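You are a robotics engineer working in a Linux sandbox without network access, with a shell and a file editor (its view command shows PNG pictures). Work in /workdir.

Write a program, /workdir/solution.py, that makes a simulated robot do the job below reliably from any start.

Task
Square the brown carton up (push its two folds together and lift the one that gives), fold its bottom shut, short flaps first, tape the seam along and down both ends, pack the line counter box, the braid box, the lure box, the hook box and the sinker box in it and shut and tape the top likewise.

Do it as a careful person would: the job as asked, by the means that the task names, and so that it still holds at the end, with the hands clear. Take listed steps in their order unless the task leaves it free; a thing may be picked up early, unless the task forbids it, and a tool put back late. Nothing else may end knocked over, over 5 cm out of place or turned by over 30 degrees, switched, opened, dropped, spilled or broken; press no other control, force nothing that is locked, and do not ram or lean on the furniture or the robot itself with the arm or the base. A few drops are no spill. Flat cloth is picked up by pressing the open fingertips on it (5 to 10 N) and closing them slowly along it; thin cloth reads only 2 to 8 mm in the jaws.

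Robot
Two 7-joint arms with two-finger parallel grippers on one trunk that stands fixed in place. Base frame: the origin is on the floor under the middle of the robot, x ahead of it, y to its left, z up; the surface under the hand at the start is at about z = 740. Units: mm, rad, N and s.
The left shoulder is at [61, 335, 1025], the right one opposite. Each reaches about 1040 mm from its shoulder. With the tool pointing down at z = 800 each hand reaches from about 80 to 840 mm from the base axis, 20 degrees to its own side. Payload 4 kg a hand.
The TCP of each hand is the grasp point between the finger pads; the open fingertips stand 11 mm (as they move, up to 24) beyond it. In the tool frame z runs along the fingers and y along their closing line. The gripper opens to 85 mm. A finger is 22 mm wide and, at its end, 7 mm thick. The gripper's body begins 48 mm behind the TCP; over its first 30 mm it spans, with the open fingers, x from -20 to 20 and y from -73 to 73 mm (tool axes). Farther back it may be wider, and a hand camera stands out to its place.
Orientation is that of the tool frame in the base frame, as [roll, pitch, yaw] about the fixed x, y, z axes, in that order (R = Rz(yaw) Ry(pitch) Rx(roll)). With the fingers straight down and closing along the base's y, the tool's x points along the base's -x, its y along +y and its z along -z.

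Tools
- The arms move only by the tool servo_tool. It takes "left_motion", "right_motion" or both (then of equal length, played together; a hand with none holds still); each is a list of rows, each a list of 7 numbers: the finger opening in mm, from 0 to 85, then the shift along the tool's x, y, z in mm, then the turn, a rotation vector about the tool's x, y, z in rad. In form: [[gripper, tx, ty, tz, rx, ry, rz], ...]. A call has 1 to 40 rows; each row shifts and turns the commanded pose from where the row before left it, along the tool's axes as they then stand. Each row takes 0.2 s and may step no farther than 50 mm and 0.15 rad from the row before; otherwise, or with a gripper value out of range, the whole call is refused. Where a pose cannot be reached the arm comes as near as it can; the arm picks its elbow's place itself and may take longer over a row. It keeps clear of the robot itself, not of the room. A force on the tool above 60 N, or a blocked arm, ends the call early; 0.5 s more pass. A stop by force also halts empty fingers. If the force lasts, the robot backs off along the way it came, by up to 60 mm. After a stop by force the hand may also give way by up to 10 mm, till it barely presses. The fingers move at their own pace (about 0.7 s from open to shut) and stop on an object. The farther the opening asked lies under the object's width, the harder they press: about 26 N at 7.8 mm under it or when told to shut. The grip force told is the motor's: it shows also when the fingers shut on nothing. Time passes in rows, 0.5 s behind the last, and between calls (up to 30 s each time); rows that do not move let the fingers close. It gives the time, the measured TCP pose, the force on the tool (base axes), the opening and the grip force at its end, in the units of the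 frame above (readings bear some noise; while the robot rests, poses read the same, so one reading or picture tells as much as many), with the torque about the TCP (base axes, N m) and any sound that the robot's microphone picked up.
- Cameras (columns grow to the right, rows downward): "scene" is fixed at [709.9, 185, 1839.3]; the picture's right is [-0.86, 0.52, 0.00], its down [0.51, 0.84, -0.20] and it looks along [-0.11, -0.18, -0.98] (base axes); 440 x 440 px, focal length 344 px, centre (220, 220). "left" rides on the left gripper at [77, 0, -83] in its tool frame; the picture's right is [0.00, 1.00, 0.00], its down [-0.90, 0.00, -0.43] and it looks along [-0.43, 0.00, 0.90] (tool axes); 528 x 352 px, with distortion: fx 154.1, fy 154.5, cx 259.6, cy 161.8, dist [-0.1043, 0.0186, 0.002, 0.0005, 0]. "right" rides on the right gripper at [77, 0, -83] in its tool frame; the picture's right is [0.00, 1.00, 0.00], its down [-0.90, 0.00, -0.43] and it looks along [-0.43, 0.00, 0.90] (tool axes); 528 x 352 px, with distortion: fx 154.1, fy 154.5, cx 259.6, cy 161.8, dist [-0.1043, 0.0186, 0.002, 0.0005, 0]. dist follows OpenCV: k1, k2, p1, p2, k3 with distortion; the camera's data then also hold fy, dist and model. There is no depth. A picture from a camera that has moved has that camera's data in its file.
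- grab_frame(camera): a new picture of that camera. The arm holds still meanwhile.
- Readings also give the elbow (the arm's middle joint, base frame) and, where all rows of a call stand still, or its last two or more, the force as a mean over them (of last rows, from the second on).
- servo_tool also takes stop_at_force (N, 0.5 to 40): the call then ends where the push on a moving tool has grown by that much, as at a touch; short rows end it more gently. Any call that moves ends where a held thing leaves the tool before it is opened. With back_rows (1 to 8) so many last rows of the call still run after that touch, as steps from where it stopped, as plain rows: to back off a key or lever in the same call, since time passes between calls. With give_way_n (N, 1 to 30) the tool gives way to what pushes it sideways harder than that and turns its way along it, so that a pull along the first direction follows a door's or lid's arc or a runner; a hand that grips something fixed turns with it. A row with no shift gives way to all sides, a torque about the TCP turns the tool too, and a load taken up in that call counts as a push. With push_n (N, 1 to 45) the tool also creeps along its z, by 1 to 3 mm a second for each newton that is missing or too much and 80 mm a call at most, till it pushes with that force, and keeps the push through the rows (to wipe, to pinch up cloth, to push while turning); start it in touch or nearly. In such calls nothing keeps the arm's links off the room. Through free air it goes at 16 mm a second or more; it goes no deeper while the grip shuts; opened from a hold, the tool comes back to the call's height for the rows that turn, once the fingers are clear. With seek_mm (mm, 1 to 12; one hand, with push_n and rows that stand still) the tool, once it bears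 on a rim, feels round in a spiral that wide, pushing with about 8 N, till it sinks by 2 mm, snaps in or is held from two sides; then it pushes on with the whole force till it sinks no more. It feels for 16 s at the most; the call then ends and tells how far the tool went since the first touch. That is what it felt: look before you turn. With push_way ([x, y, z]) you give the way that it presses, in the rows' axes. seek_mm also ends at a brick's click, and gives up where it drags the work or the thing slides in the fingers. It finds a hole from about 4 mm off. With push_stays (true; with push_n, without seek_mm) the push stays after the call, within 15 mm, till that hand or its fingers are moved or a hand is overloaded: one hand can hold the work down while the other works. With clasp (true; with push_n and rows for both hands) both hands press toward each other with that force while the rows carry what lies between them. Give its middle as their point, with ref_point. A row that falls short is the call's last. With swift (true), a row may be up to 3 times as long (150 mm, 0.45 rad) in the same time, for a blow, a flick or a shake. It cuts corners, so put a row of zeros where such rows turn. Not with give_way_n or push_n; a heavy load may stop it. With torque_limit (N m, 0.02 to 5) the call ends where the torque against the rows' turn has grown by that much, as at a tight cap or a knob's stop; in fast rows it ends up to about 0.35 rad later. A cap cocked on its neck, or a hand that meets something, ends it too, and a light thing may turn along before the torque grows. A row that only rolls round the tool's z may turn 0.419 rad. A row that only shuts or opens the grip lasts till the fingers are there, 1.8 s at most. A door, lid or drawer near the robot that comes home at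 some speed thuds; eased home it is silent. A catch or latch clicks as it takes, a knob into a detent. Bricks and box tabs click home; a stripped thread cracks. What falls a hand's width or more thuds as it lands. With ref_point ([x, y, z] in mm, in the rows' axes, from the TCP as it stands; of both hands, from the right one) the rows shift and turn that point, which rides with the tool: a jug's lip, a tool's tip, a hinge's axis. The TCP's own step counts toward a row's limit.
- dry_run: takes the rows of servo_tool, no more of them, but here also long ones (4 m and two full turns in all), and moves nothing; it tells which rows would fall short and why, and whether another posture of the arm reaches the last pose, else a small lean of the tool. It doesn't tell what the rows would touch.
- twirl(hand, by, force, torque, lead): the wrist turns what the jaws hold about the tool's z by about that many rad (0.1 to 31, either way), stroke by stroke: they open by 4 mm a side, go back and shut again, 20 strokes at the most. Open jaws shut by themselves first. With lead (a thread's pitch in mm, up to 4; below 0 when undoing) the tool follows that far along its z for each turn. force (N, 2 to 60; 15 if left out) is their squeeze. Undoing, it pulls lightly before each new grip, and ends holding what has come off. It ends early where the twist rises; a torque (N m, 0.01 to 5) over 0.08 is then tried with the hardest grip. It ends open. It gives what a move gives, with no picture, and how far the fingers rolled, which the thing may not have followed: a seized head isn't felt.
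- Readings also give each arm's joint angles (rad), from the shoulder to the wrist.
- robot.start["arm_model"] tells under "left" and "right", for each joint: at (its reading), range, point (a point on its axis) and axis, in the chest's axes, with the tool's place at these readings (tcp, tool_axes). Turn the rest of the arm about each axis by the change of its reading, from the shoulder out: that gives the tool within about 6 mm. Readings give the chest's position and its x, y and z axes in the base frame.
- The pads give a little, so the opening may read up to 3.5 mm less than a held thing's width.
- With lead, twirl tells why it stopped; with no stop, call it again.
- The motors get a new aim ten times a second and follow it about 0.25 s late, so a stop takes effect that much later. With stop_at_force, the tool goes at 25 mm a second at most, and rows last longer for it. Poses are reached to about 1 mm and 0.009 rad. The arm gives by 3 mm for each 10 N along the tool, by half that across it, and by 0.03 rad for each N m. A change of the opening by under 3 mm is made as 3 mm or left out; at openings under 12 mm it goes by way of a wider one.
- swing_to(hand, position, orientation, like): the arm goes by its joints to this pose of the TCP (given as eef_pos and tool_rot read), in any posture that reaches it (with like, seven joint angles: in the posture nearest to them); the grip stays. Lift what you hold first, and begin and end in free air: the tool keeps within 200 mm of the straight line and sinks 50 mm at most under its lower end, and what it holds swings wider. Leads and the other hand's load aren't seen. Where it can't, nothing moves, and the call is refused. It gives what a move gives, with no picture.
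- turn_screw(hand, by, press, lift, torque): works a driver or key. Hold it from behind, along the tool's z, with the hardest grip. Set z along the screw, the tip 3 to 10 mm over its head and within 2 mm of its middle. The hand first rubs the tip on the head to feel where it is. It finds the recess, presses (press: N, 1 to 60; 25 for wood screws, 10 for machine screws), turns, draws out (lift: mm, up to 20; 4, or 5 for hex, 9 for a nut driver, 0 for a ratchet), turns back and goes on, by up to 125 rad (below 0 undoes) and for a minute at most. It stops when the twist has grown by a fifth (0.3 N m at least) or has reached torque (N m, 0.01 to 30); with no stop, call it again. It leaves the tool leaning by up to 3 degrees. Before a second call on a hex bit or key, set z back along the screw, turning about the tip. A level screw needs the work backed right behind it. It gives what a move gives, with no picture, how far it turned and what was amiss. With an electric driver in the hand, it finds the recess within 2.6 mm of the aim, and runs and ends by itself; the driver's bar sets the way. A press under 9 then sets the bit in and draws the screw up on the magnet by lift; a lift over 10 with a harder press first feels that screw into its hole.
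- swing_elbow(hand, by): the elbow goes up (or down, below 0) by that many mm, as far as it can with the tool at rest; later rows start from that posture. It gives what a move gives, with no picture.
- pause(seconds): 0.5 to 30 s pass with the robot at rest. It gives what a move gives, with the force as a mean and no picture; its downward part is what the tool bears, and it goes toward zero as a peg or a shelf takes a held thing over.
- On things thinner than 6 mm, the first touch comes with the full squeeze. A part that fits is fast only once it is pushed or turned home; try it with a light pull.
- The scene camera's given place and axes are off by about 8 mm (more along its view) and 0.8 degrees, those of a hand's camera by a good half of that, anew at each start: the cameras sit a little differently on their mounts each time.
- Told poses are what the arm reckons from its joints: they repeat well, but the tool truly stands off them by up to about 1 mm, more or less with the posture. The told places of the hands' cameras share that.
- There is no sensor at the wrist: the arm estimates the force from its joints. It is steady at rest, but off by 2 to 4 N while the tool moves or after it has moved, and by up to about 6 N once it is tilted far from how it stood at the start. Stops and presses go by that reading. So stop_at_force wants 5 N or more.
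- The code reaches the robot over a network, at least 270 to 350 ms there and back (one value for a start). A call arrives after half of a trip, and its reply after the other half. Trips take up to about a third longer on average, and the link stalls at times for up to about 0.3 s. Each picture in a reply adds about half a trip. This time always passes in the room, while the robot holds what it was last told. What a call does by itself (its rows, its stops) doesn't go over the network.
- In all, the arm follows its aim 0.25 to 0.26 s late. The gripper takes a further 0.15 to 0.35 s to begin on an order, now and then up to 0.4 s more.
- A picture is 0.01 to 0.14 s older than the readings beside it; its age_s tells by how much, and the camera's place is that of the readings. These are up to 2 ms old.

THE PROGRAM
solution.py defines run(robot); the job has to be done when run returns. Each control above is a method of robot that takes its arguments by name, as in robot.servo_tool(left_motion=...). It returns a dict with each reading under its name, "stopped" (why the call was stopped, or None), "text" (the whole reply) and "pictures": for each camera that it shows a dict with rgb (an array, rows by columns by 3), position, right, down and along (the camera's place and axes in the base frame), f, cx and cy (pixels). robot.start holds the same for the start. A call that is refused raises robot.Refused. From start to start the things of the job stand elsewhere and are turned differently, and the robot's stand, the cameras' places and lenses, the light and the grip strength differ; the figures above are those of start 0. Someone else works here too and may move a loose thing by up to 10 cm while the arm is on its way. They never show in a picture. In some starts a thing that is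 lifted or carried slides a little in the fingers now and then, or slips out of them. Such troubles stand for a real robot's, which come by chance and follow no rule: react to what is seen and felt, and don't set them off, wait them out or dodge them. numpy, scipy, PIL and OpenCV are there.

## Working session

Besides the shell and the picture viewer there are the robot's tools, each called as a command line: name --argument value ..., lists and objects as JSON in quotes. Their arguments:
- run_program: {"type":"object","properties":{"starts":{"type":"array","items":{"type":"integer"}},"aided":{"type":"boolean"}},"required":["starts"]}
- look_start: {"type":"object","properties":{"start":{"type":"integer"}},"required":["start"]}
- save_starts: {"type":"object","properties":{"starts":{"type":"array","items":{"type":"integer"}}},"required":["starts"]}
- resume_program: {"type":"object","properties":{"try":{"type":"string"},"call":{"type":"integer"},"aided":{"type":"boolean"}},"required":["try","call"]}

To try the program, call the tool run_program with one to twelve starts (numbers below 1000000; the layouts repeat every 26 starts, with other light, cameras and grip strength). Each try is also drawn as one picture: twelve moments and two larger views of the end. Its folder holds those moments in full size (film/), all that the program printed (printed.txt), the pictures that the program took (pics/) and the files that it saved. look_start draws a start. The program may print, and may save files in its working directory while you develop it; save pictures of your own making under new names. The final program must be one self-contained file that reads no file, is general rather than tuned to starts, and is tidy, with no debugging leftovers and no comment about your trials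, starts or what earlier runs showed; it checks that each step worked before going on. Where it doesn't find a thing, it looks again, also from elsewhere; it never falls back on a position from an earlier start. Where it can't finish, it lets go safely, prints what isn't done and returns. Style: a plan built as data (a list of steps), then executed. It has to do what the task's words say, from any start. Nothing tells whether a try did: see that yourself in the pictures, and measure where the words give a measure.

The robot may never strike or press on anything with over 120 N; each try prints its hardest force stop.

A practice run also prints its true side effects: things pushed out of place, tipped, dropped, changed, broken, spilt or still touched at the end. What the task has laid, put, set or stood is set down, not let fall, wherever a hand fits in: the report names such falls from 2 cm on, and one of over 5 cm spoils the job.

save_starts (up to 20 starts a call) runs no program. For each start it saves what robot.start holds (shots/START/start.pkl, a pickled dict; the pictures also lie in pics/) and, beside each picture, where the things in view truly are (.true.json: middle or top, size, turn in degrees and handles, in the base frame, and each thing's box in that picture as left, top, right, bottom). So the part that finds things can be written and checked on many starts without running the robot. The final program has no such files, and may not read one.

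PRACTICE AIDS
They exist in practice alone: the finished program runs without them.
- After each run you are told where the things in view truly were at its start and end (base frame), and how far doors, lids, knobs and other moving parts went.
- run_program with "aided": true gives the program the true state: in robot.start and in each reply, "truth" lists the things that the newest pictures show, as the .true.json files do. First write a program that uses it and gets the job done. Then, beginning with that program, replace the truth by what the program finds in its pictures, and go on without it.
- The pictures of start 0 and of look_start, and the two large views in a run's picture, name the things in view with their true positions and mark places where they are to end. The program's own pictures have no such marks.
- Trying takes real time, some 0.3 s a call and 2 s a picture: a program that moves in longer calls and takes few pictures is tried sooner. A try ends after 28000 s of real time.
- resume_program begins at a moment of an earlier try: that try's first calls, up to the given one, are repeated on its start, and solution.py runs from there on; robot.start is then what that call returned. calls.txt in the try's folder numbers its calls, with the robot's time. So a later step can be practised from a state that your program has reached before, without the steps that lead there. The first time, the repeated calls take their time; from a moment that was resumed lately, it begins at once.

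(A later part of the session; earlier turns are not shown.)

```bash
cd /workdir && cat src/70_shut.py
```

```text
# ---------------------------------------------------------------- folding the flaps
# Poses are in the standing carton's frame: x along the seam to the robot's left, y towards the robot.

def on_flap(out, folded, along_flap):
    """A place on the outer face of the flap on this side, and that face's normal."""
    hinge = 112 * out + 47 * Z if abs(out[0]) > 0.5 else 77 * out + 51 * Z
    normal = cos(folded) * out + sin(folded) * Z
    return hinge + along_flap * (cos(folded) * Z - sin(folded) * out) + 2 * normal, normal


def short_finger(hand, folded, off=0):
    out, lean = SIDE[hand] * X, np.interp(folded, (0, 90, 135), (40, 25, 15))
    place, normal = on_flap(out, folded, 60)
    return hand_on(place + off * normal, normal, frame(-sin(lean) * out - cos(lean) * Z, out))


def near_flap_finger(folded, off=0):
    """The right hand bears on the flap's edge at first: a level push would slide the light carton away."""
    R = turn(Y, -25) @ turn(X, -25) @ frame(-Z, -Y)
    if folded < 60:
        return hand_at(on_flap(Y, folded, Carton.FLAP)[0] - 55 * X, R, (0, 0, tip(0) + off))
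    place, normal = on_flap(Y, folded, 64)
    return hand_on(place + off * normal - 55 * X, normal, R)


def far_flap_finger(folded, off=0, lean=0):
    place, normal = on_flap(-Y, folded, 60)
    return hand_on(place + off * normal - 10 * X, normal, turn(X, -lean) @ frame(-sin(35) * X - cos(35) * Z, X))


def on_short_flaps(off, lean):
    """The open left hand by the far wall, with a fingertip on each short flap."""
    return hand_at(vec(0, -45, 30), turn(X, -lean) @ turn(Y, 6) @ frame(-Z, -Y), (0, 0, tip(85) + off))


def bar(x, z, y):
    """The shut right hand, nearly level, with its fingers across the seam."""
    return hand_at(vec(x, y, z), frame(-cos(14) * Y - sin(14) * Z, Z), (-11, 0, 24))


def closing_works():
    return [('left', [short_finger('left', 0, 20), short_finger('left', 60), on_short_flaps(112, 10),
                      raised(far_flap_finger(0, 15, 10), 30), gun_at(-160, 0, 88) @ GUN_GRASP, gun_at(160, 0, 50) @ GUN_GRASP]),
            ('right', [short_finger('right', 0, 20), short_finger('right', 120), near_flap_finger(0, 15),
                       near_flap_finger(90), bar(40, 120, -40), bar(-60, 75, 110)])]


def farthest_fold(job, side, blocks):
    """How far a short flap can be bent into the carton before it meets these blocks."""
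    x, _, z = apply(inverse(job.carton.middle()), outline(blocks, 25)).T
    inward, down = 112 - side * x, 43 - z
    return np.min(90 + np.degrees(np.arctan2(down, inward)), where=np.hypot(inward, down) < Carton.FLAP + 3, initial=135)


def fold_short_flaps(job):
    """Bend both short flaps well past the level, so that they spring back to near it."""
    arms, carton = job.arms, job.carton
    arms.opening.update(left=0, right=0)
    W = job.see_carton()
    overbent = {hand: farthest_fold(job, SIDE[hand], job.contents()) for hand in HANDS}
    for _ in range(2 * TRIES):
        first = {'left': carton.flaps[0], 'right': carton.flaps[2]}
        if sin(carton.flaps[::2]).mean() > 0.9:
            return

        def stroke(hand):
            return [W @ short_finger(hand, folded) for folded in np.linspace(first[hand], overbent[hand], 12)]

        job.bring_both({hand: [W @ short_finger(hand, first[hand], 25)] + stroke(hand) for hand in HANDS})
        before, W = W, job.see_carton()
        if max(apart(before, W)) > 12:
            continue
        arms.move(**{hand: stroke(hand) for hand in HANDS}, speed=40)
        arms.wait(20)
        arms.move(**{hand: [W @ short_finger(hand, folded, 3) for folded in (overbent[hand] - 12, 95, 80)]
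                     + [W @ raised(short_finger(hand, 70, 3), 85)] for hand in HANDS}, speed=60)
        carton.flaps[::2] = 78
        W = job.see_carton({7: (-8, 96), 9: (-8, 96)})
    raise Trouble('the short flaps do not stay down')


def fold_long_flaps(job):
    """Fold both long flaps and keep them shut for a while, so that they stay half shut.

    The short flaps stand up a little and would bar the first long one, so the left hand holds them down meanwhile.
    """
    arms, carton = job.arms, job.carton
    W = job.see_carton()
    for _ in range(2 * TRIES):
        near, far = carton.flaps[1::2]
        if min(near, far) > 46:
            return
        lean = job.least_lean('left', lambda lean: [W @ on_short_flaps(112, lean)], (0, 4, 7, 10))
        hold = far < 20

        def near_stroke():
            return [W @ near_flap_finger(folded) for folded in np.linspace(near, 97, 12)]

        arms.opening.update(left=85, right=0)
        if hold:
            arms.travel('left', [W @ on_short_flaps(off, lean) for off in (112, 0)])
        arms.travel('right', [W @ near_flap_finger(near, 25)] + near_stroke())
        before, W = W, job.see_carton()
        if max(apart(before, W)) > 12:
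            continue
        if hold:
            gap = pose(Carton.FLAP * (sin(carton.flaps[2]) - sin(carton.flaps[0])) / 2 * X)
            arms.move(left=[W @ gap @ on_short_flaps(off, lean) for off in (70, 45)] + [W @ on_short_flaps(0, lean)],
                      speed=50, rest=1)
        arms.move(right=near_stroke(), speed=30, rest=1)
        if hold:
            arms.move(left=W @ on_short_flaps(112, lean))
        carton.flaps[:3] = 90
        W = job.see_carton({8: (-8, 92)})
        if carton.flaps[1] < 70:
            arms.move(right=raised(arms.aim['right'], 100))
            carton.flaps[1] = 30
            W = job.see_carton({8: (-8, 92)}, HANDS)
            continue
        lean = job.least_lean('left', lambda lean: [W @ raised(far_flap_finger(0, 15, lean), 30)], (0, 5, 10, 15))
        stroke = [W @ far_flap_finger(far, 12, lean)] + [W @ far_flap_finger(a, 0, lean) for a in np.linspace(far, 93, 9)]
        arms.opening['left'] = 0
        arms.travel('left', [raised(stroke[0], 40)] + stroke)
        arms.move(right=raised(arms.aim['right'], -7), speed=20)      # pins the carton to the table
        arms.move(left=stroke, speed=30)
        arms.wait(45)
        arms.move(left=[W @ far_flap_finger(a, 3, lean) for a in (80, 65, 50, 38)] + [W @ raised(far_flap_finger(38, 3, lean), 50)],
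                  right=[W @ near_flap_finger(a, 5) for a in (80, 65, 50, 38)] + [W @ near_flap_finger(38, 50)], speed=50)
        carton.flaps[:] = 87, 50, 87, 50
        W = job.see_carton({8: (-8, 92), 10: (-8, 92)})
    raise Trouble('the long flaps do not fold')


# ---------------------------------------------------------------- the tape gun

GUN_GRASP = pose((-95, -30, 5), frame(vec(sin(52), 0, -cos(52)), Z))
ROLL_GRASP = upright(0, 0, 0, -70) @ pose(42 * Y, frame(-Y, X))
HANDLE_END = vec(-178, -30, 6)


def end_pinch(G, askew=0, pitch=25):
    """The left hand round the very end of the gun's handle, pointing along it and down by the pitch."""
    return G @ pose(HANDLE_END, turn(Z, askew) @ frame(vec(cos(pitch), 0, -sin(pitch)), Z))


def shove_gun(job, plan):
    """Slide the gun on the table by the end of its handle.

    From the gun's pose, plan gives how far to swivel it about its roll and how far then to pull it.
    """
    arms = job.arms
    arms.opening['left'] = 60
    for _ in range(TRIES):
        G = job.gun.place()
        swivel, pull = plan(G)
        turned = G @ upright(0, 0, 0, swivel)
        goal = turned @ pose((-pull, 0, 0))
        pitch = job.least_lean('left', lambda pitch: [end_pinch(G, swivel, pitch), end_pinch(goal, 0, pitch)], (49, 41, 33, 25), 12)
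        arc = [end_pinch(G @ upright(0, 0, 0, a), swivel - a, pitch) for a in np.linspace(0, swivel, 5)]
        pulled = end_pinch(goal, 0, pitch)
        if job.approach('left', job.gun, [arc[0] @ pose((12, 0, -65))] + arc + [pulled, pulled @ pose((12, 0, -65))]) < 6:
            break
    else:
        raise Trouble('the tape gun does not lie still')
    arms.move(left=arc[0], speed=60)
    arms.opening['left'] = 42
    arms.move(left=arc, speed=25)
    arms.grip(left=0)
    if arms.width('left') > 15:
        arms.go(left=pulled, speed=40, rest=1)
        job.gun.put(goal)
    arms.grip(left=60)
    arms.move(left=arms.aim['left'] @ pose((12, 0, -65)), speed=60)
    job.see(job.gun, ['left'])


def draw_gun_near(job):
    """Swivel and pull the gun no farther than it takes for the left hand to reach round its handle."""
    chain = job.arms.chain['left']

    def plan(G):
        turned = (yaw_of(G) - yaw_of(job.gun_home) + 180) % 360 - 180
        least = next((a for a in range(0, 30, 2) if chain.spare_reach(end_pinch(G, a)) > 5), 30)
        ways = [(a, pull) for a in range(least, int(max(least, 21 - turned)) + 1) for pull in range(0, 200, 5)]
        return max(ways, key=lambda way: 9 * min(10, chain.spare_reach(
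            G @ upright(0, 0, 0, way[0]) @ pose((-way[1], 0, 0)) @ GUN_GRASP)) - way[0] - way[1])

    for _ in range(TRIES):
        if chain.spare_reach(job.gun.place() @ GUN_GRASP) > 3:
            return
        shove_gun(job, plan)
    if chain.spare_reach(job.gun.place() @ GUN_GRASP) < 0:
        raise Trouble('the tape gun is out of reach')


def push_gun_home(job):
    def plan(G):
        return 0, -apply(inverse(G), job.gun_home[:3, 3])[0]

    for _ in range(TRIES):
        if abs(plan(job.gun.place())[1]) < 22:
            return
        shove_gun(job, plan)
    raise Trouble('the tape gun is not back in its place')


def gun_at(x, z, pitch):
    """The gun with its roller's axle at (x, z) over the seam and its handle raised by this angle."""
    nose, back = -cos(pitch) * X - sin(pitch) * Z, cos(pitch) * Z - sin(pitch) * X
    return pose((x, 0, z), np.column_stack([nose, back, Y])) @ pose(-Gun.ROLLER)


def way_up(grasp):
    """The gun's way off the table: first nearer, for the stretched arm can hardly lift it."""
    back = -grasp[:3, 2] * (1, 1, 0) / sin(52)
    return [pose(nearer * back + height * Z) @ grasp for nearer, height in ((3, 8), (60, 22), (100, 150))]


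def lift_gun(job, hold, guard, later=()):
    """Lift the gun by this hold on its handle; False if it was not where it had been seen or the jaws did not get it."""
    arms, gun = job.arms, job.gun
    grasp = gun.place() @ hold
    arms.opening['left'] = 60
    off = job.approach('left', gun, [backed(grasp, 110), grasp, *way_up(grasp)], later)
    grasp = gun.place() @ hold
    if off > 15 or arms.chain['left'].spare_reach(grasp) < 0:
        return False
    arms.move(left=backed(grasp, 55))
    if arms.go(left=grasp, speed=60, rest=1, guard=guard):
        arms.grip(left=0)
        if abs(arms.width('left') - np.abs(hold[:3, 1]) @ (0, 22, 32)) < 3.5:
            if job.gun_rest is None:
                job.gun_rest = gun.place()
            gun.hold(arms.pose('left') @ inverse(hold))
            job.pick('left', gun)
            arms.move(left=way_up(grasp), speed=45)
            return True
        arms.grip(left=60)
    arms.move(left=backed(grasp, 110))
    return False


def take_gun(job, later):
    """Take the gun by its handle, in a posture that suits the later poses."""
    for _ in range(2 * TRIES):
        draw_gun_near(job)
        if lift_gun(job, GUN_GRASP, None, later):
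            return
    raise Trouble('the tape gun cannot be taken')


def held_properly(job):
    return max(apart(inverse(job.grasp['left']), GUN_GRASP)) < 1


def lay_gun_down(job):
    arms = job.arms
    rest = job.gun_rest @ inverse(job.grasp['left'])
    arms.travel('left', [*way_up(rest)[::-1], rest])
    rest = job.gun_rest @ inverse(job.present_grasp('left'))
    arms.move(left=way_up(rest)[1::-1], speed=60)
    arms.go(left=raised(rest, -1), speed=25, rest=1, guard=12)
    job.let_go('left', 60, job.gun_rest)
    arms.move(left=backed(arms.aim['left'], 110))
    job.see(job.gun, ['left'])


def hold_from_above(job):
    """The best hold for the left hand on the handle of the fallen gun."""
    gun = job.gun
    G, up = gun.place(), turn(X, -90 * gun.attitude) @ Z
    around = job.things(gun) + job.room()[1:] + gun.bulk()[1:]

    def room(hold):
        path = [backed(G @ hold, 110), G @ hold, *way_up(G @ hold)]
        free = min(distances(apply(M, hand_points(60)), around).min() for M in (path[1], backed(path[1], 40)))
        return bool(job.arms.postures('left', path)), min(free, job.arms.chain['left'].spare_reach(*path), 3)

    return max((pose(vec(x, -30, 0) + 5 * up, frame(sin(lean) * X - cos(lean) * up, np.sign(lean) * (X + up)))
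                for lean in (52, 40, 25, 10, -5, -20) for x in (-95, -115)), key=room)


def regrip_paths(job):
    """Paths on which the left hand brings the gun, the right one rolls it over and the left one takes it back."""
    arms, around = job.arms, job.obstacles()
    rolled = np.degrees(np.arctan2(*(arms.aim['left'] @ job.grasp['left'])[2, 1:3])) % 360
    down, best = way_up(job.gun_rest @ GUN_GRASP)[::-1], (-0.8, None)
    for yaw, pitch, x, y, turned in itertools.product((-70, -90, -110, -50), (-30, 0, 25), (600, 680, 520), (-50, 30, -120),
                                                      (rolled, rolled - 360)):
        G = pose((x, y, 1150), turn(Z, yaw) @ turn(Y, pitch) @ turn(X, rolled))
        rolling = [G @ ROLL_GRASP @ upright(0, 0, 0, angle) for angle in np.linspace(0, turned, 5)]
        brought, taken = G @ inverse(job.grasp['left']), rolling[-1] @ inverse(ROLL_GRASP) @ GUN_GRASP
        paths = [brought, backed(brought, 150)], [backed(rolling[0], 90), *rolling, backed(rolling[-1], 90)], [backed(taken, 150), taken, *down]
        track = arms.chain['left'].follow([arms.aim['left'], *paths[0]], arms.joints('left'))
        mark = -1 if track is None else min(0, arms.chain['left'].ease(track[-3:], around) - 0.12)
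        for hand, path in (('right', paths[1]), ('left', paths[2])):
            if mark > best[0]:
                mark += min(0, (arms.postures(hand, path, taken=around) or [(-1,)])[0][0] - 0.12)
        best = max(best, (mark, paths), key=lambda entry: entry[0])
    if best[1] is None:
        raise NoWay('the hands find no way to meet at the tape gun')
    return best[1]


def pass_gun(job, hand, path, grasp):
    """Let this hand take the gun out of the other one."""
    arms, giver, G = job.arms, OTHER[hand], path[1] @ inverse(grasp)
    arms.opening[hand] = 85
    arms.travel(hand, path)
    arms.move(**{hand: path[1]}, speed=25, rest=1, guard=15)
    arms.grip(**{hand: 0})
    if arms.width(hand) < 19:
        raise Trouble('the %s hand does not get the tape gun' % hand)
    job.let_go(giver, 85, G)
    job.gun.hold(arms.pose(hand) @ inverse(grasp))
    job.pick(hand, job.gun)
    arms.move(**{giver: backed(arms.aim[giver], 90 if giver == 'right' else 150)}, speed=25, guard=15)


def regrip_gun(job):
    """Change any hold of the left hand on the gun for the proper grasp."""
    bringing, rolling, taking = regrip_paths(job)
    job.arms.travel('left', bringing)
    pass_gun(job, 'right', rolling, ROLL_GRASP)
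    job.arms.move(right=rolling[2:-1], spin=25)
    pass_gun(job, 'left', taking, GUN_GRASP)
    job.park('right')


@contextlib.contextmanager
def minding_the_gun(job):
    """End some work where the gun slips out of the hand, and take note of its fall."""
    try:
        yield
    except Lost:
        for hand in list(job.held):
            job.let_go(hand, 60, job.under(hand, Gun.HEIGHT))
        job.gun.fallen = True


def restore_gun(job):
    """If the gun has fallen, pick it up as it lies and lay it back where it lay."""
    gun = job.gun
    for _ in range(2 * TRIES):
        if gun.fallen:
            job.park('right')
            job.see(gun, HANDS)
            gun.fallen = False
        if job.gun_rest is None or (np.array(apart(gun.place(), job.gun_rest)) < (20, 6)).all():
            return
        if gun.attitude == 0:
            draw_gun_near(job)
        with minding_the_gun(job):
            gun.fallen = not lift_gun(job, hold_from_above(job), 15)
            if not gun.fallen:
                if not held_properly(job):
                    regrip_gun(job)
                lay_gun_down(job)
    raise Trouble('the tape gun cannot be put back')


# Where the roller's axle is aimed (x, z) and the handle's pitch.  The aim lies a little inside the carton,
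# and the springs of arm and grip turn that into the roller's pressure.
UP_THE_NEAR_END = [(-135, -5, 88), (-115, -5, 88), (-115, 48, 88), (-118, 62, 88), (-113, 70, 88), (-99, 69, 88),
                   (-88, 61, 88), (-70, 60, 88)]
ALONG_THE_SEAM = [(0, 60, 65), (80, 60, 40)]
DOWN_THE_FAR_END = [(110, 60, 35), (119, 59, 33), (123, 54, 31), (121, 45, 30), (113, 42, 30), (113, 0, 30),
                    (115, 0, 40)]
CUTTING = [(115, 0, pitch) for pitch in (47, 52, 56, 60)]
AWAY = [(140, 0, 56), (170, 40, 56)]


def hold_flaps(job):
    """Press the long flaps down with the right hand, its fingertips just past the far flap's edge."""
    arms, carton = job.arms, job.carton
    arms.opening['right'] = 0
    for _ in range(TRIES):
        W = job.see_carton({8: (30, 92), 10: (30, 92)}, ['left'])
        y = max(on_flap(-Y, carton.flaps[3], Carton.FLAP)[0][1] - 6, -27)
        above, pressing = W @ bar(40, 75 + Carton.FLAP * cos(min(carton.flaps[1::2])), y), W @ bar(40, 44, y)
        arms.travel('right', [above, pressing, W @ bar(40, 75, 110), W @ bar(-60, 75, 110), W @ bar(-60, 45, -2)],
                    others=[W @ gun_at(x, z, 88) @ GUN_GRASP for x, z in ((-165, 30), (-115, -5), (-70, 60))])
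        arms.move(right=pressing, speed=40, rest=1)
        carton.flaps[:] = 88
        W = job.see_carton({10: (30, 92)})
        if carton.flaps[3] > 80:
            return W
        arms.move(right=above, speed=60)
    raise Trouble('the flaps cannot be held shut')


def run_tape(job, way):
    """With the gun in hand, lay one strip up the near end, along the seam and down the far end, and cut it."""
    arms = job.arms
    arms.travel('left', way)
    W, grasp = job.see_carton(), inverse(job.present_grasp('left'))

    def roll(stations, speed=30):
        arms.move(left=[W @ gun_at(*station) @ grasp for station in stations], speed=speed, rest=1)

    roll(UP_THE_NEAR_END)
    arms.move(right=[raised(arms.aim['right'], 25), W @ bar(40, 75, 110)])
    roll(ALONG_THE_SEAM, 45)
    arms.move(right=[W @ bar(-60, 75, 110), W @ bar(-60, 70, -2)])
    arms.move(right=W @ bar(-60, 44, -2), speed=20, rest=1)
    W = job.see_carton()
    roll(DOWN_THE_FAR_END)
    for station in CUTTING:
        roll([station])
        if arms.heard('snap'):
            break
    roll(AWAY, 60)


def tape_shows(view, W, strip, beside):
    """How much the colour along a strip on the carton differs from that on both sides of it."""
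    colours = [np.log(np.median(sample(view.rgb, view.pixels(apply(W, strip + k * beside))), axis=0) + 10)
               for k in (0, -1, 1)]
    return min(np.linalg.norm(colours[0] - other) for other in colours[1:])


def taped(job):
    """Whether tape is seen down both ends and along the seam."""
    W = job.carton.middle()
    for hand in HANDS:
        eyes = [vec(SIDE[hand] * (300 - k / 2), 30 + k, 190 + k / 2) for k in (0, 40, 80, 120)]
        job.arms.travel(hand, [job.arms.roomy(hand, [W @ camera_at(eye, vec(SIDE[hand] * 100, 0, 20)) for eye in eyes])])
    W, marks = job.see_carton(), []
    for hand, view in zip(HANDS, job.take(*HANDS)):
        down = np.array([(SIDE[hand] * 114, y, z) for y in range(-12, 13, 4) for z in range(12, 26, 3)])
        top = np.array([(SIDE[hand] * x, y, 54) for y in (-15, -10, 10, 15) for x in range(10, 80, 8)])
        marks += [tape_shows(view, W, strip, 48 * Y) for strip in (down, top)]
    return min(marks) > 0.05


def tape_seam(job):
    arms = job.arms
    restore_gun(job)
    for _ in range(TRIES):
        W = hold_flaps(job)
        way = [W @ gun_at(*station) @ GUN_GRASP
               for station in [(-165, 30, 88)] + UP_THE_NEAR_END + ALONG_THE_SEAM + DOWN_THE_FAR_END + CUTTING + AWAY]
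        with minding_the_gun(job):
            take_gun(job, way)
            run_tape(job, way)
            lay_gun_down(job)
        arms.move(right=[raised(arms.aim['right'], 30), W @ bar(0, 130, 100)])
        restore_gun(job)
        if taped(job):
            return
    raise Trouble('the tape does not show all along')


# ---------------------------------------------------------------- turning the carton over

def clasp(hand, rolled, off, lifted):
    """The open hand with its fingertips at an end wall, while the carton is rolled about its seam."""
    end, pitch = SIDE[hand] * X, 30 - rolled * 65 / 180
    return raised(pose(rotation=turn(X, rolled)) @ hand_on((114 + off) * end, end, frame(-cos(pitch) * end - sin(pitch) * Z, -Z), 85), lifted)


def clasping_works(rolled):
    return [(hand, [clasp(hand, rolled, 50, 20), clasp(hand, rolled, 0, 85)]) for hand in HANDS]


def turn_over(job):
    """Clasp the carton by its ends, roll it half a turn and set it down on its taped bottom."""
    arms, carton = job.arms, job.carton
    if carton.state[2] < ON_LEGS - 30:
        return
    packing = [('left', [pose((x, 15, 180), turn(X, 7) @ DOWN) for x in (-26, 40)]),
               ('right', [pose((-48, -20, 180), turn(X, -16) @ DOWN)])]
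    goal = job.best_spot(ON_BOTTOM + 1, packing + closing_works() + clasping_works(180), 40)
    arms.opening.update(left=85, right=85)
    W = carton.middle()
    for _ in range(TRIES):
        W = upright(*W[:3, 3], yaw_of(W))
        high = raised(goal, W[2, 3] - goal[2, 3])

        def roll(hand, nearer):
            return [between(W, high, a / 180) @ pose(nearer * sin(a) * Y) @ clasp(hand, a, -4, 85) for a in range(0, 181, 15)]

        nearer = max(job.least_lean(hand, lambda nearer: roll(hand, nearer), (0, 25, 50, 75), 15) for hand in HANDS)
        ways = {hand: roll(hand, nearer) + [goal @ clasp(hand, 180, -4, 20)] for hand in HANDS}
        job.bring_both({hand: [W @ clasp(hand, 0, 50, 20), W @ clasp(hand, 0, 0, 0)] + ways[hand] for hand in HANDS})
        before, W = W, job.see_carton()
        if max(apart(before, W)) < 8:
            break
    arms.move(**{hand: W @ clasp(hand, 0, 8, 0) for hand in HANDS}, speed=80)
    arms.move(**{hand: W @ clasp(hand, 0, -4, 0) for hand in HANDS}, speed=15, rest=1)
    arms.move(**{hand: W @ clasp(hand, 0, -4, 40) for hand in HANDS}, speed=60)
    arms.move(**ways, speed=80, spin=28)
    arms.move(**{hand: goal @ clasp(hand, 180, -4, 0) for hand in HANDS}, speed=25, rest=2)
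    arms.move(**{hand: [goal @ clasp(hand, 180, 15, 0), goal @ clasp(hand, 180, 50, 70)] for hand in HANDS}, speed=80)
    carton.put(raised(goal, -1))
    carton.state[6:] = [180 - carton.angle] + [0] * 4 + [90] * 4
    job.see_carton(hands=HANDS)
```

```bash
cd /workdir && cat an.py lg.sh; cat src/90_plan.py; python an.py 068 | grep -v "^8| SEE carton\|overbend.*left the tool\|pop_open" | cut -c1-220 | head -70
```

```text
# an.py run...: the oddities of runs
import sys,re,glob
for r in sys.argv[1:]:
  for d in sorted(glob.glob(f'runs/{r}*')):
    print('##',d[5:],open(d+'/printed.txt').read().strip().split('\n')[-1][:100]); step=0; T={}; t=0; out=[]; ref={}
    for l in open(d+'/log.txt'):
        l=re.sub(r' q\[[^]]*\]','',l.rstrip()).replace(' servo','').replace('stopped in ','').replace('the force on the tool changed','force').replace(' g0.0','')
        if l.startswith('===='): step=int(l.split()[1]); T[step]=t; continue
        m=re.match(r'\d+ (\d+)s',l)
        if m: t=int(m.group(1))
        F=[sum(int(x)**2 for x in f)**.5 for f in re.findall(r' F (-?\d+) (-?\d+) (-?\d+)',l)]
        if 'REFUSED' in l or ' dry ' in l: ref[step]=ref.get(step,0)+1; continue
        e=re.search(r'SEE (?!carton|held).*err \[([^]]*)\]',l); big=e and max(abs(float(x)) for x in e.group(1).split()[:4])>(9 if "gun" in l else 5)
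        c=re.search(r'SEE carton.*err \[([^]]*)\]',l); badc=c and (max(abs(float(x)) for x in c.group(1).split())>4 or 'BAD' in l and step not in (7,16))
        if 'STOP' in l or 'LIKE' in l or badc or big or 'FAIL' in l or 'False' in l or 'thud' in l or 'out of reach' in l or (F and max(F)>(26 if step==3 else 17)) or re.search(r'SEE held #\d+ [a-z ]+ None',l): out.append('%d| %s'%(step,l.strip()[:135]))
    k=sorted(T); print('  secs',' '.join('%d:%d'%(a,(T[b] if b else t)-T[a]) for a,b in zip(k,k[1:]+[None])),'refused',ref)
    print('\n'.join(out[:14]+(['...']+out[-3:] if len(out)>17 else out[14:])))
# lg.sh run from_step [to_step]: the log without the noise
awk -v a=$2 -v b=${3:-99} '/^====/{s=$2} s>=a&&s<=b' runs/$1/log.txt | grep -v ' swing \| servo see_carton\| servo park\| servo look_round\|^  File\|^    ' | sed 's/ servo / /; s/ g0.0 / /g; s/; the commanded.*//; s/fold_short_flaps\|fold_long_flaps/fold/' | ( [ -n "$Q" ] && cat || sed 's/ q\[[^]]*\]//g' ) | cut -c1-${W:-170}


# ---------------------------------------------------------------- the plan

# A box's slot is its x in the carton and its row: -1 is the far one, 1 the near one.
PLAN = [
    ('look round', look_round),
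    ('slide the flat carton to a free place', slide_flat),
    ('bring the tape gun within reach', draw_gun_near),
    ('square the carton up', square_up),
    ('stand the carton bottom up', stand_up),
    ('fold the short flaps of the bottom', fold_short_flaps),
    ('fold the long flaps of the bottom', fold_long_flaps),
    ('tape the bottom', tape_seam),
    ('turn the carton over', turn_over),
    ('pack the line counter box', pack, 'line counter box', (-48, -1)),
    ('pack the braid box', pack, 'braid box', (48, -1)),
    ('pack the lure box', pack, 'lure box', (-38, 1)),
    ('pack the hook box', pack, 'hook box', (60, 1)),
    ('pack the sinker box', pack, 'sinker box', (-2, 1)),
    ('fold the short flaps of the top', fold_short_flaps),
    ('fold the long flaps of the top', fold_long_flaps),
    ('tape the top', tape_seam),
    ('push the tape gun back to its place', push_gun_home),
    ('take the hands away', clear_hands),
]


def withdraw(job):
    """Set down what is held, draw the hands back and see how the carton stands, as far as all that can be done."""
    arms = job.arms
    with contextlib.suppress(Trouble, job.robot.Refused):
        if job.held.get('left') is job.gun and held_properly(job):
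            lay_gun_down(job)
    for hand in HANDS:
        with contextlib.suppress(Trouble, job.robot.Refused):
            if hand in job.held:
                arms.go(**{hand: raised(arms.aim[hand], TABLE - arms.aim[hand][2, 3])}, speed=25, guard=8)
        with contextlib.suppress(Trouble, job.robot.Refused):
            if hand in job.held:
                job.held[hand].fallen = True
                job.let_go(hand, min(arms.width(hand) + 10, 85), job.under(hand, job.held[hand].state[2]))
            arms.go(**{hand: backed(arms.aim[hand], 80)}, speed=25, guard=15)
            job.park(hand)
    if job.gun_home is not None:
        with contextlib.suppress(Trouble, job.robot.Refused):
            job.see_carton(job.carton.any_shape(), HANDS)


def carry_out(job, name, step, *details):
    """Do one step of the plan, if need be afresh; False if it cannot be done."""
    for _ in range(TRIES):
        try:
            step(job, *details)
            return True
        except (Trouble, job.robot.Refused) as trouble:
            print('Could not %s: %s.' % (name, trouble))
            withdraw(job)
    return False


def run(robot):
    job = Job(robot)
    for number, entry in enumerate(PLAN):
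        if not carry_out(job, *entry):
            print('Not done: %s.' % '; '.join(name for name, *_ in PLAN[number:]))
            return
    print('The carton is packed and taped.')
## 068_start541 done 18
  secs 0:43 1:50 2:36 3:119 4:45 5:57 6:116 7:137 8:60 9:94 10:89 11:46 12:111 13:49 14:51 15:97 16:128 17:40 18:12 refused {4: 1}
16| 551 1283s run_tape R 626 13 865 F -11 -3 16
## 068_start547 done 18
  secs 0:44 1:57 2:0 3:112 4:46 5:57 6:106 7:136 8:62 9:95 10:164 11:47 12:57 13:45 14:51 15:97 16:134 17:0 18:15 refused {}
6| 145 365s fold_long_flaps R 601 18 943 F 1 -2 17
10| 309 747s set_box_in L 577 -8 1023 F 0 0 -0 g46.7  STOP 28 row 16 (left hand): the held thing left the tool; heard: thud
10| SEE held #59 braid box None 53 88 [ 1.5  0.9 -0.6]
## 068_start549 done 18
  secs 0:45 1:0 2:0 3:144 4:54 5:63 6:109 7:136 8:59 9:104 10:78 11:59 12:59 13:46 14:53 15:99 16:286 17:0 18:14 refused {}
11| SEE lure box #58 FAIL 1s a56 34 [678.6 -30.8  84.8] err [-0.7 -0.7  0.  -0.2  0. ]
15| 480 1050s fold_long_flaps R 510 27 868 F -5 -1 17
15| 482 1088s pause fold_long_flaps L 545 95 870 F 2 1 5 R 510 27 868 F -4 -1 17
15| 483 1104s pause fold_long_flaps L 545 95 870 F 2 1 5 R 510 27 868 F -4 -1 17
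16| 515 1176s run_tape L 787 191 1025 F 0 1 -1  STOP 22 row 7 (left hand): the held thing left the tool;  heard: thud
## 068_start550 done 18
  secs 0:61 1:0 2:0 3:127 4:50 5:56 6:104 7:130 8:64 9:91 10:73 11:56 12:133 13:43 14:51 15:96 16:265 17:0 18:13 refused {}
9| SEE held #37 line counter box None 54 49 [-1.1 -0.3 -0.9]
12| 379 856s take_box R 605 -116 860 F -2 -1 -1 g34.0  STOP 5 row 5 (right hand): the held thing left the tool;
16| SEE held #96 tape gun None 35 0 None
16| 526 1216s run_tape R 618 52 869 F -1 -5 27
16| 530 1226s run_tape L 468 364 995 F 6 0 0 g21.9   left hand out of reach, approached as far as the arm can: row 24 (row 24: joint 4 at i
16| TROUBLE Trouble('a move ended early (out of reach)') ['f', 'tape_seam', 'run_tape', 'roll', 'move']
16| SEE held #98 tape gun None 27 18 None
16| 534 1236s lay_gun_down L 876 211 791 F -4 3 26 g21.9
16| 535 1237s lay_gun_down L 878 210 791 F -0 -1 2 g21.9  STOP 3 row 3 (left hand): force
## 068_start552 done 18
  secs 0:55 1:0 2:38 3:121 4:48 5:57 6:109 7:128 8:132 9:89 10:84 11:59 12:48 13:47 14:61 15:96 16:135 17:0 18:14 refused {8: 1}
4| SEE carton #13  1s a0.57  629 134 105 | 86 -4 -0 5 3 err [-5.7 -0.  -0.2] | 1 -4 -0 5 3 tilt 0 BAD
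5| SEE carton #14  1s a0.57  629 134 105 | 86 -4 -0 6 2 err [-5.8 -0.1 -0.1] | 1 -4 -0 6 3 tilt 0 BAD
8| 227 606s withdraw R 631 -180 1215 F 2 2 -0 g85.2   right hand out of reach, approached as far as the arm can: row 6 (row 6: joint 6 at 
15| 500 1115s fold_long_flaps R 631 76 869 F -4 -2 18
15| 502 1153s pause fold_long_flaps L 655 151 871 F -1 2 4 R 632 76 869 F -3 -2 18
15| 503 1169s pause fold_long_flaps L 655 151 871 F -1 2 4 R 632 76 869 F -3 -2 18
## 068_start553 done 18
  secs 0:44 1:48 2:20 3:110 4:51 5:57 6:110 7:133 8:58 9:91 10:97 11:49 12:56 13:44 14:53 15:97 16:126 17:0 18:13 refused {}
12| SEE hook box #67 FAIL 1s a52 9 [ 469.4 -115.2   41.3] err [-0.6  0.2  0.   0.3  0. ]
15| 491 1060s fold_long_flaps R 602 6 868 F -7 -5 16
15| 493 1098s pause fold_long_flaps L 642 73 872 F 2 -1 5 R 602 6 868 F -6 -4 16
15| 494 1114s pause fold_long_flaps L 642 73 872 F 2 -1 5 R 602 6 868 F -6 -4 16
## 068_start554 FAILED step 7 Trouble('not done')
  secs 0:42 1:44 2:0 3:112 4:50 5:57 6:108 7:232 refused {}
7| SEE held #26 tape gun None 32 2 None
7| 191 499s run_tape R 582 58 945 F -0 -3 26
7| 195 507s run_tape L 448 295 1071 F 3 3 1 g22.0   left hand out of reach, approached as far as the arm can: row 16 (row 16: joint 4 at i
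7| TROUBLE Trouble('a move ended early (out of reach)') ['f', 'tape_seam', 'run_tape', 'roll', 'move']
7| SEE held #28 tape gun None 23 16 None
7| 200 520s lay_gun_down L 904 109 790 F -0 1 2 g22.0  STOP 3 row 3 (left hand): force
## 068_start555 done 18
  secs 0:42 1:0 2:0 3:137 4:45 5:57 6:97 7:131 8:56 9:157 10:70 11:45 12:54 13:110 14:47 15:94 16:120 17:0 18:12 refused {}
13| 440 928s set_box_in L 458 -123 1023 F -2 -1 -2 g39.6  STOP 14 row 5 (left hand): the held thing left the tool;  heard: thud
## 068_start556 done 18
  secs 0:41 1:44 2:19 3:107 4:49 5:56 6:105 7:127 8:63 9:80 10:81 11:46 12:44 13:45 14:51 15:108 16:126 17:0 18:13 refused {}
## 068_start558 done 18
  secs 0:45 1:48 2:0 3:115 4:49 5:57 6:112 7:132 8:61 9:87 10:98 11:60 12:126 13:44 14:57 15:99 16:136 17:0 18:12 refused {}
```

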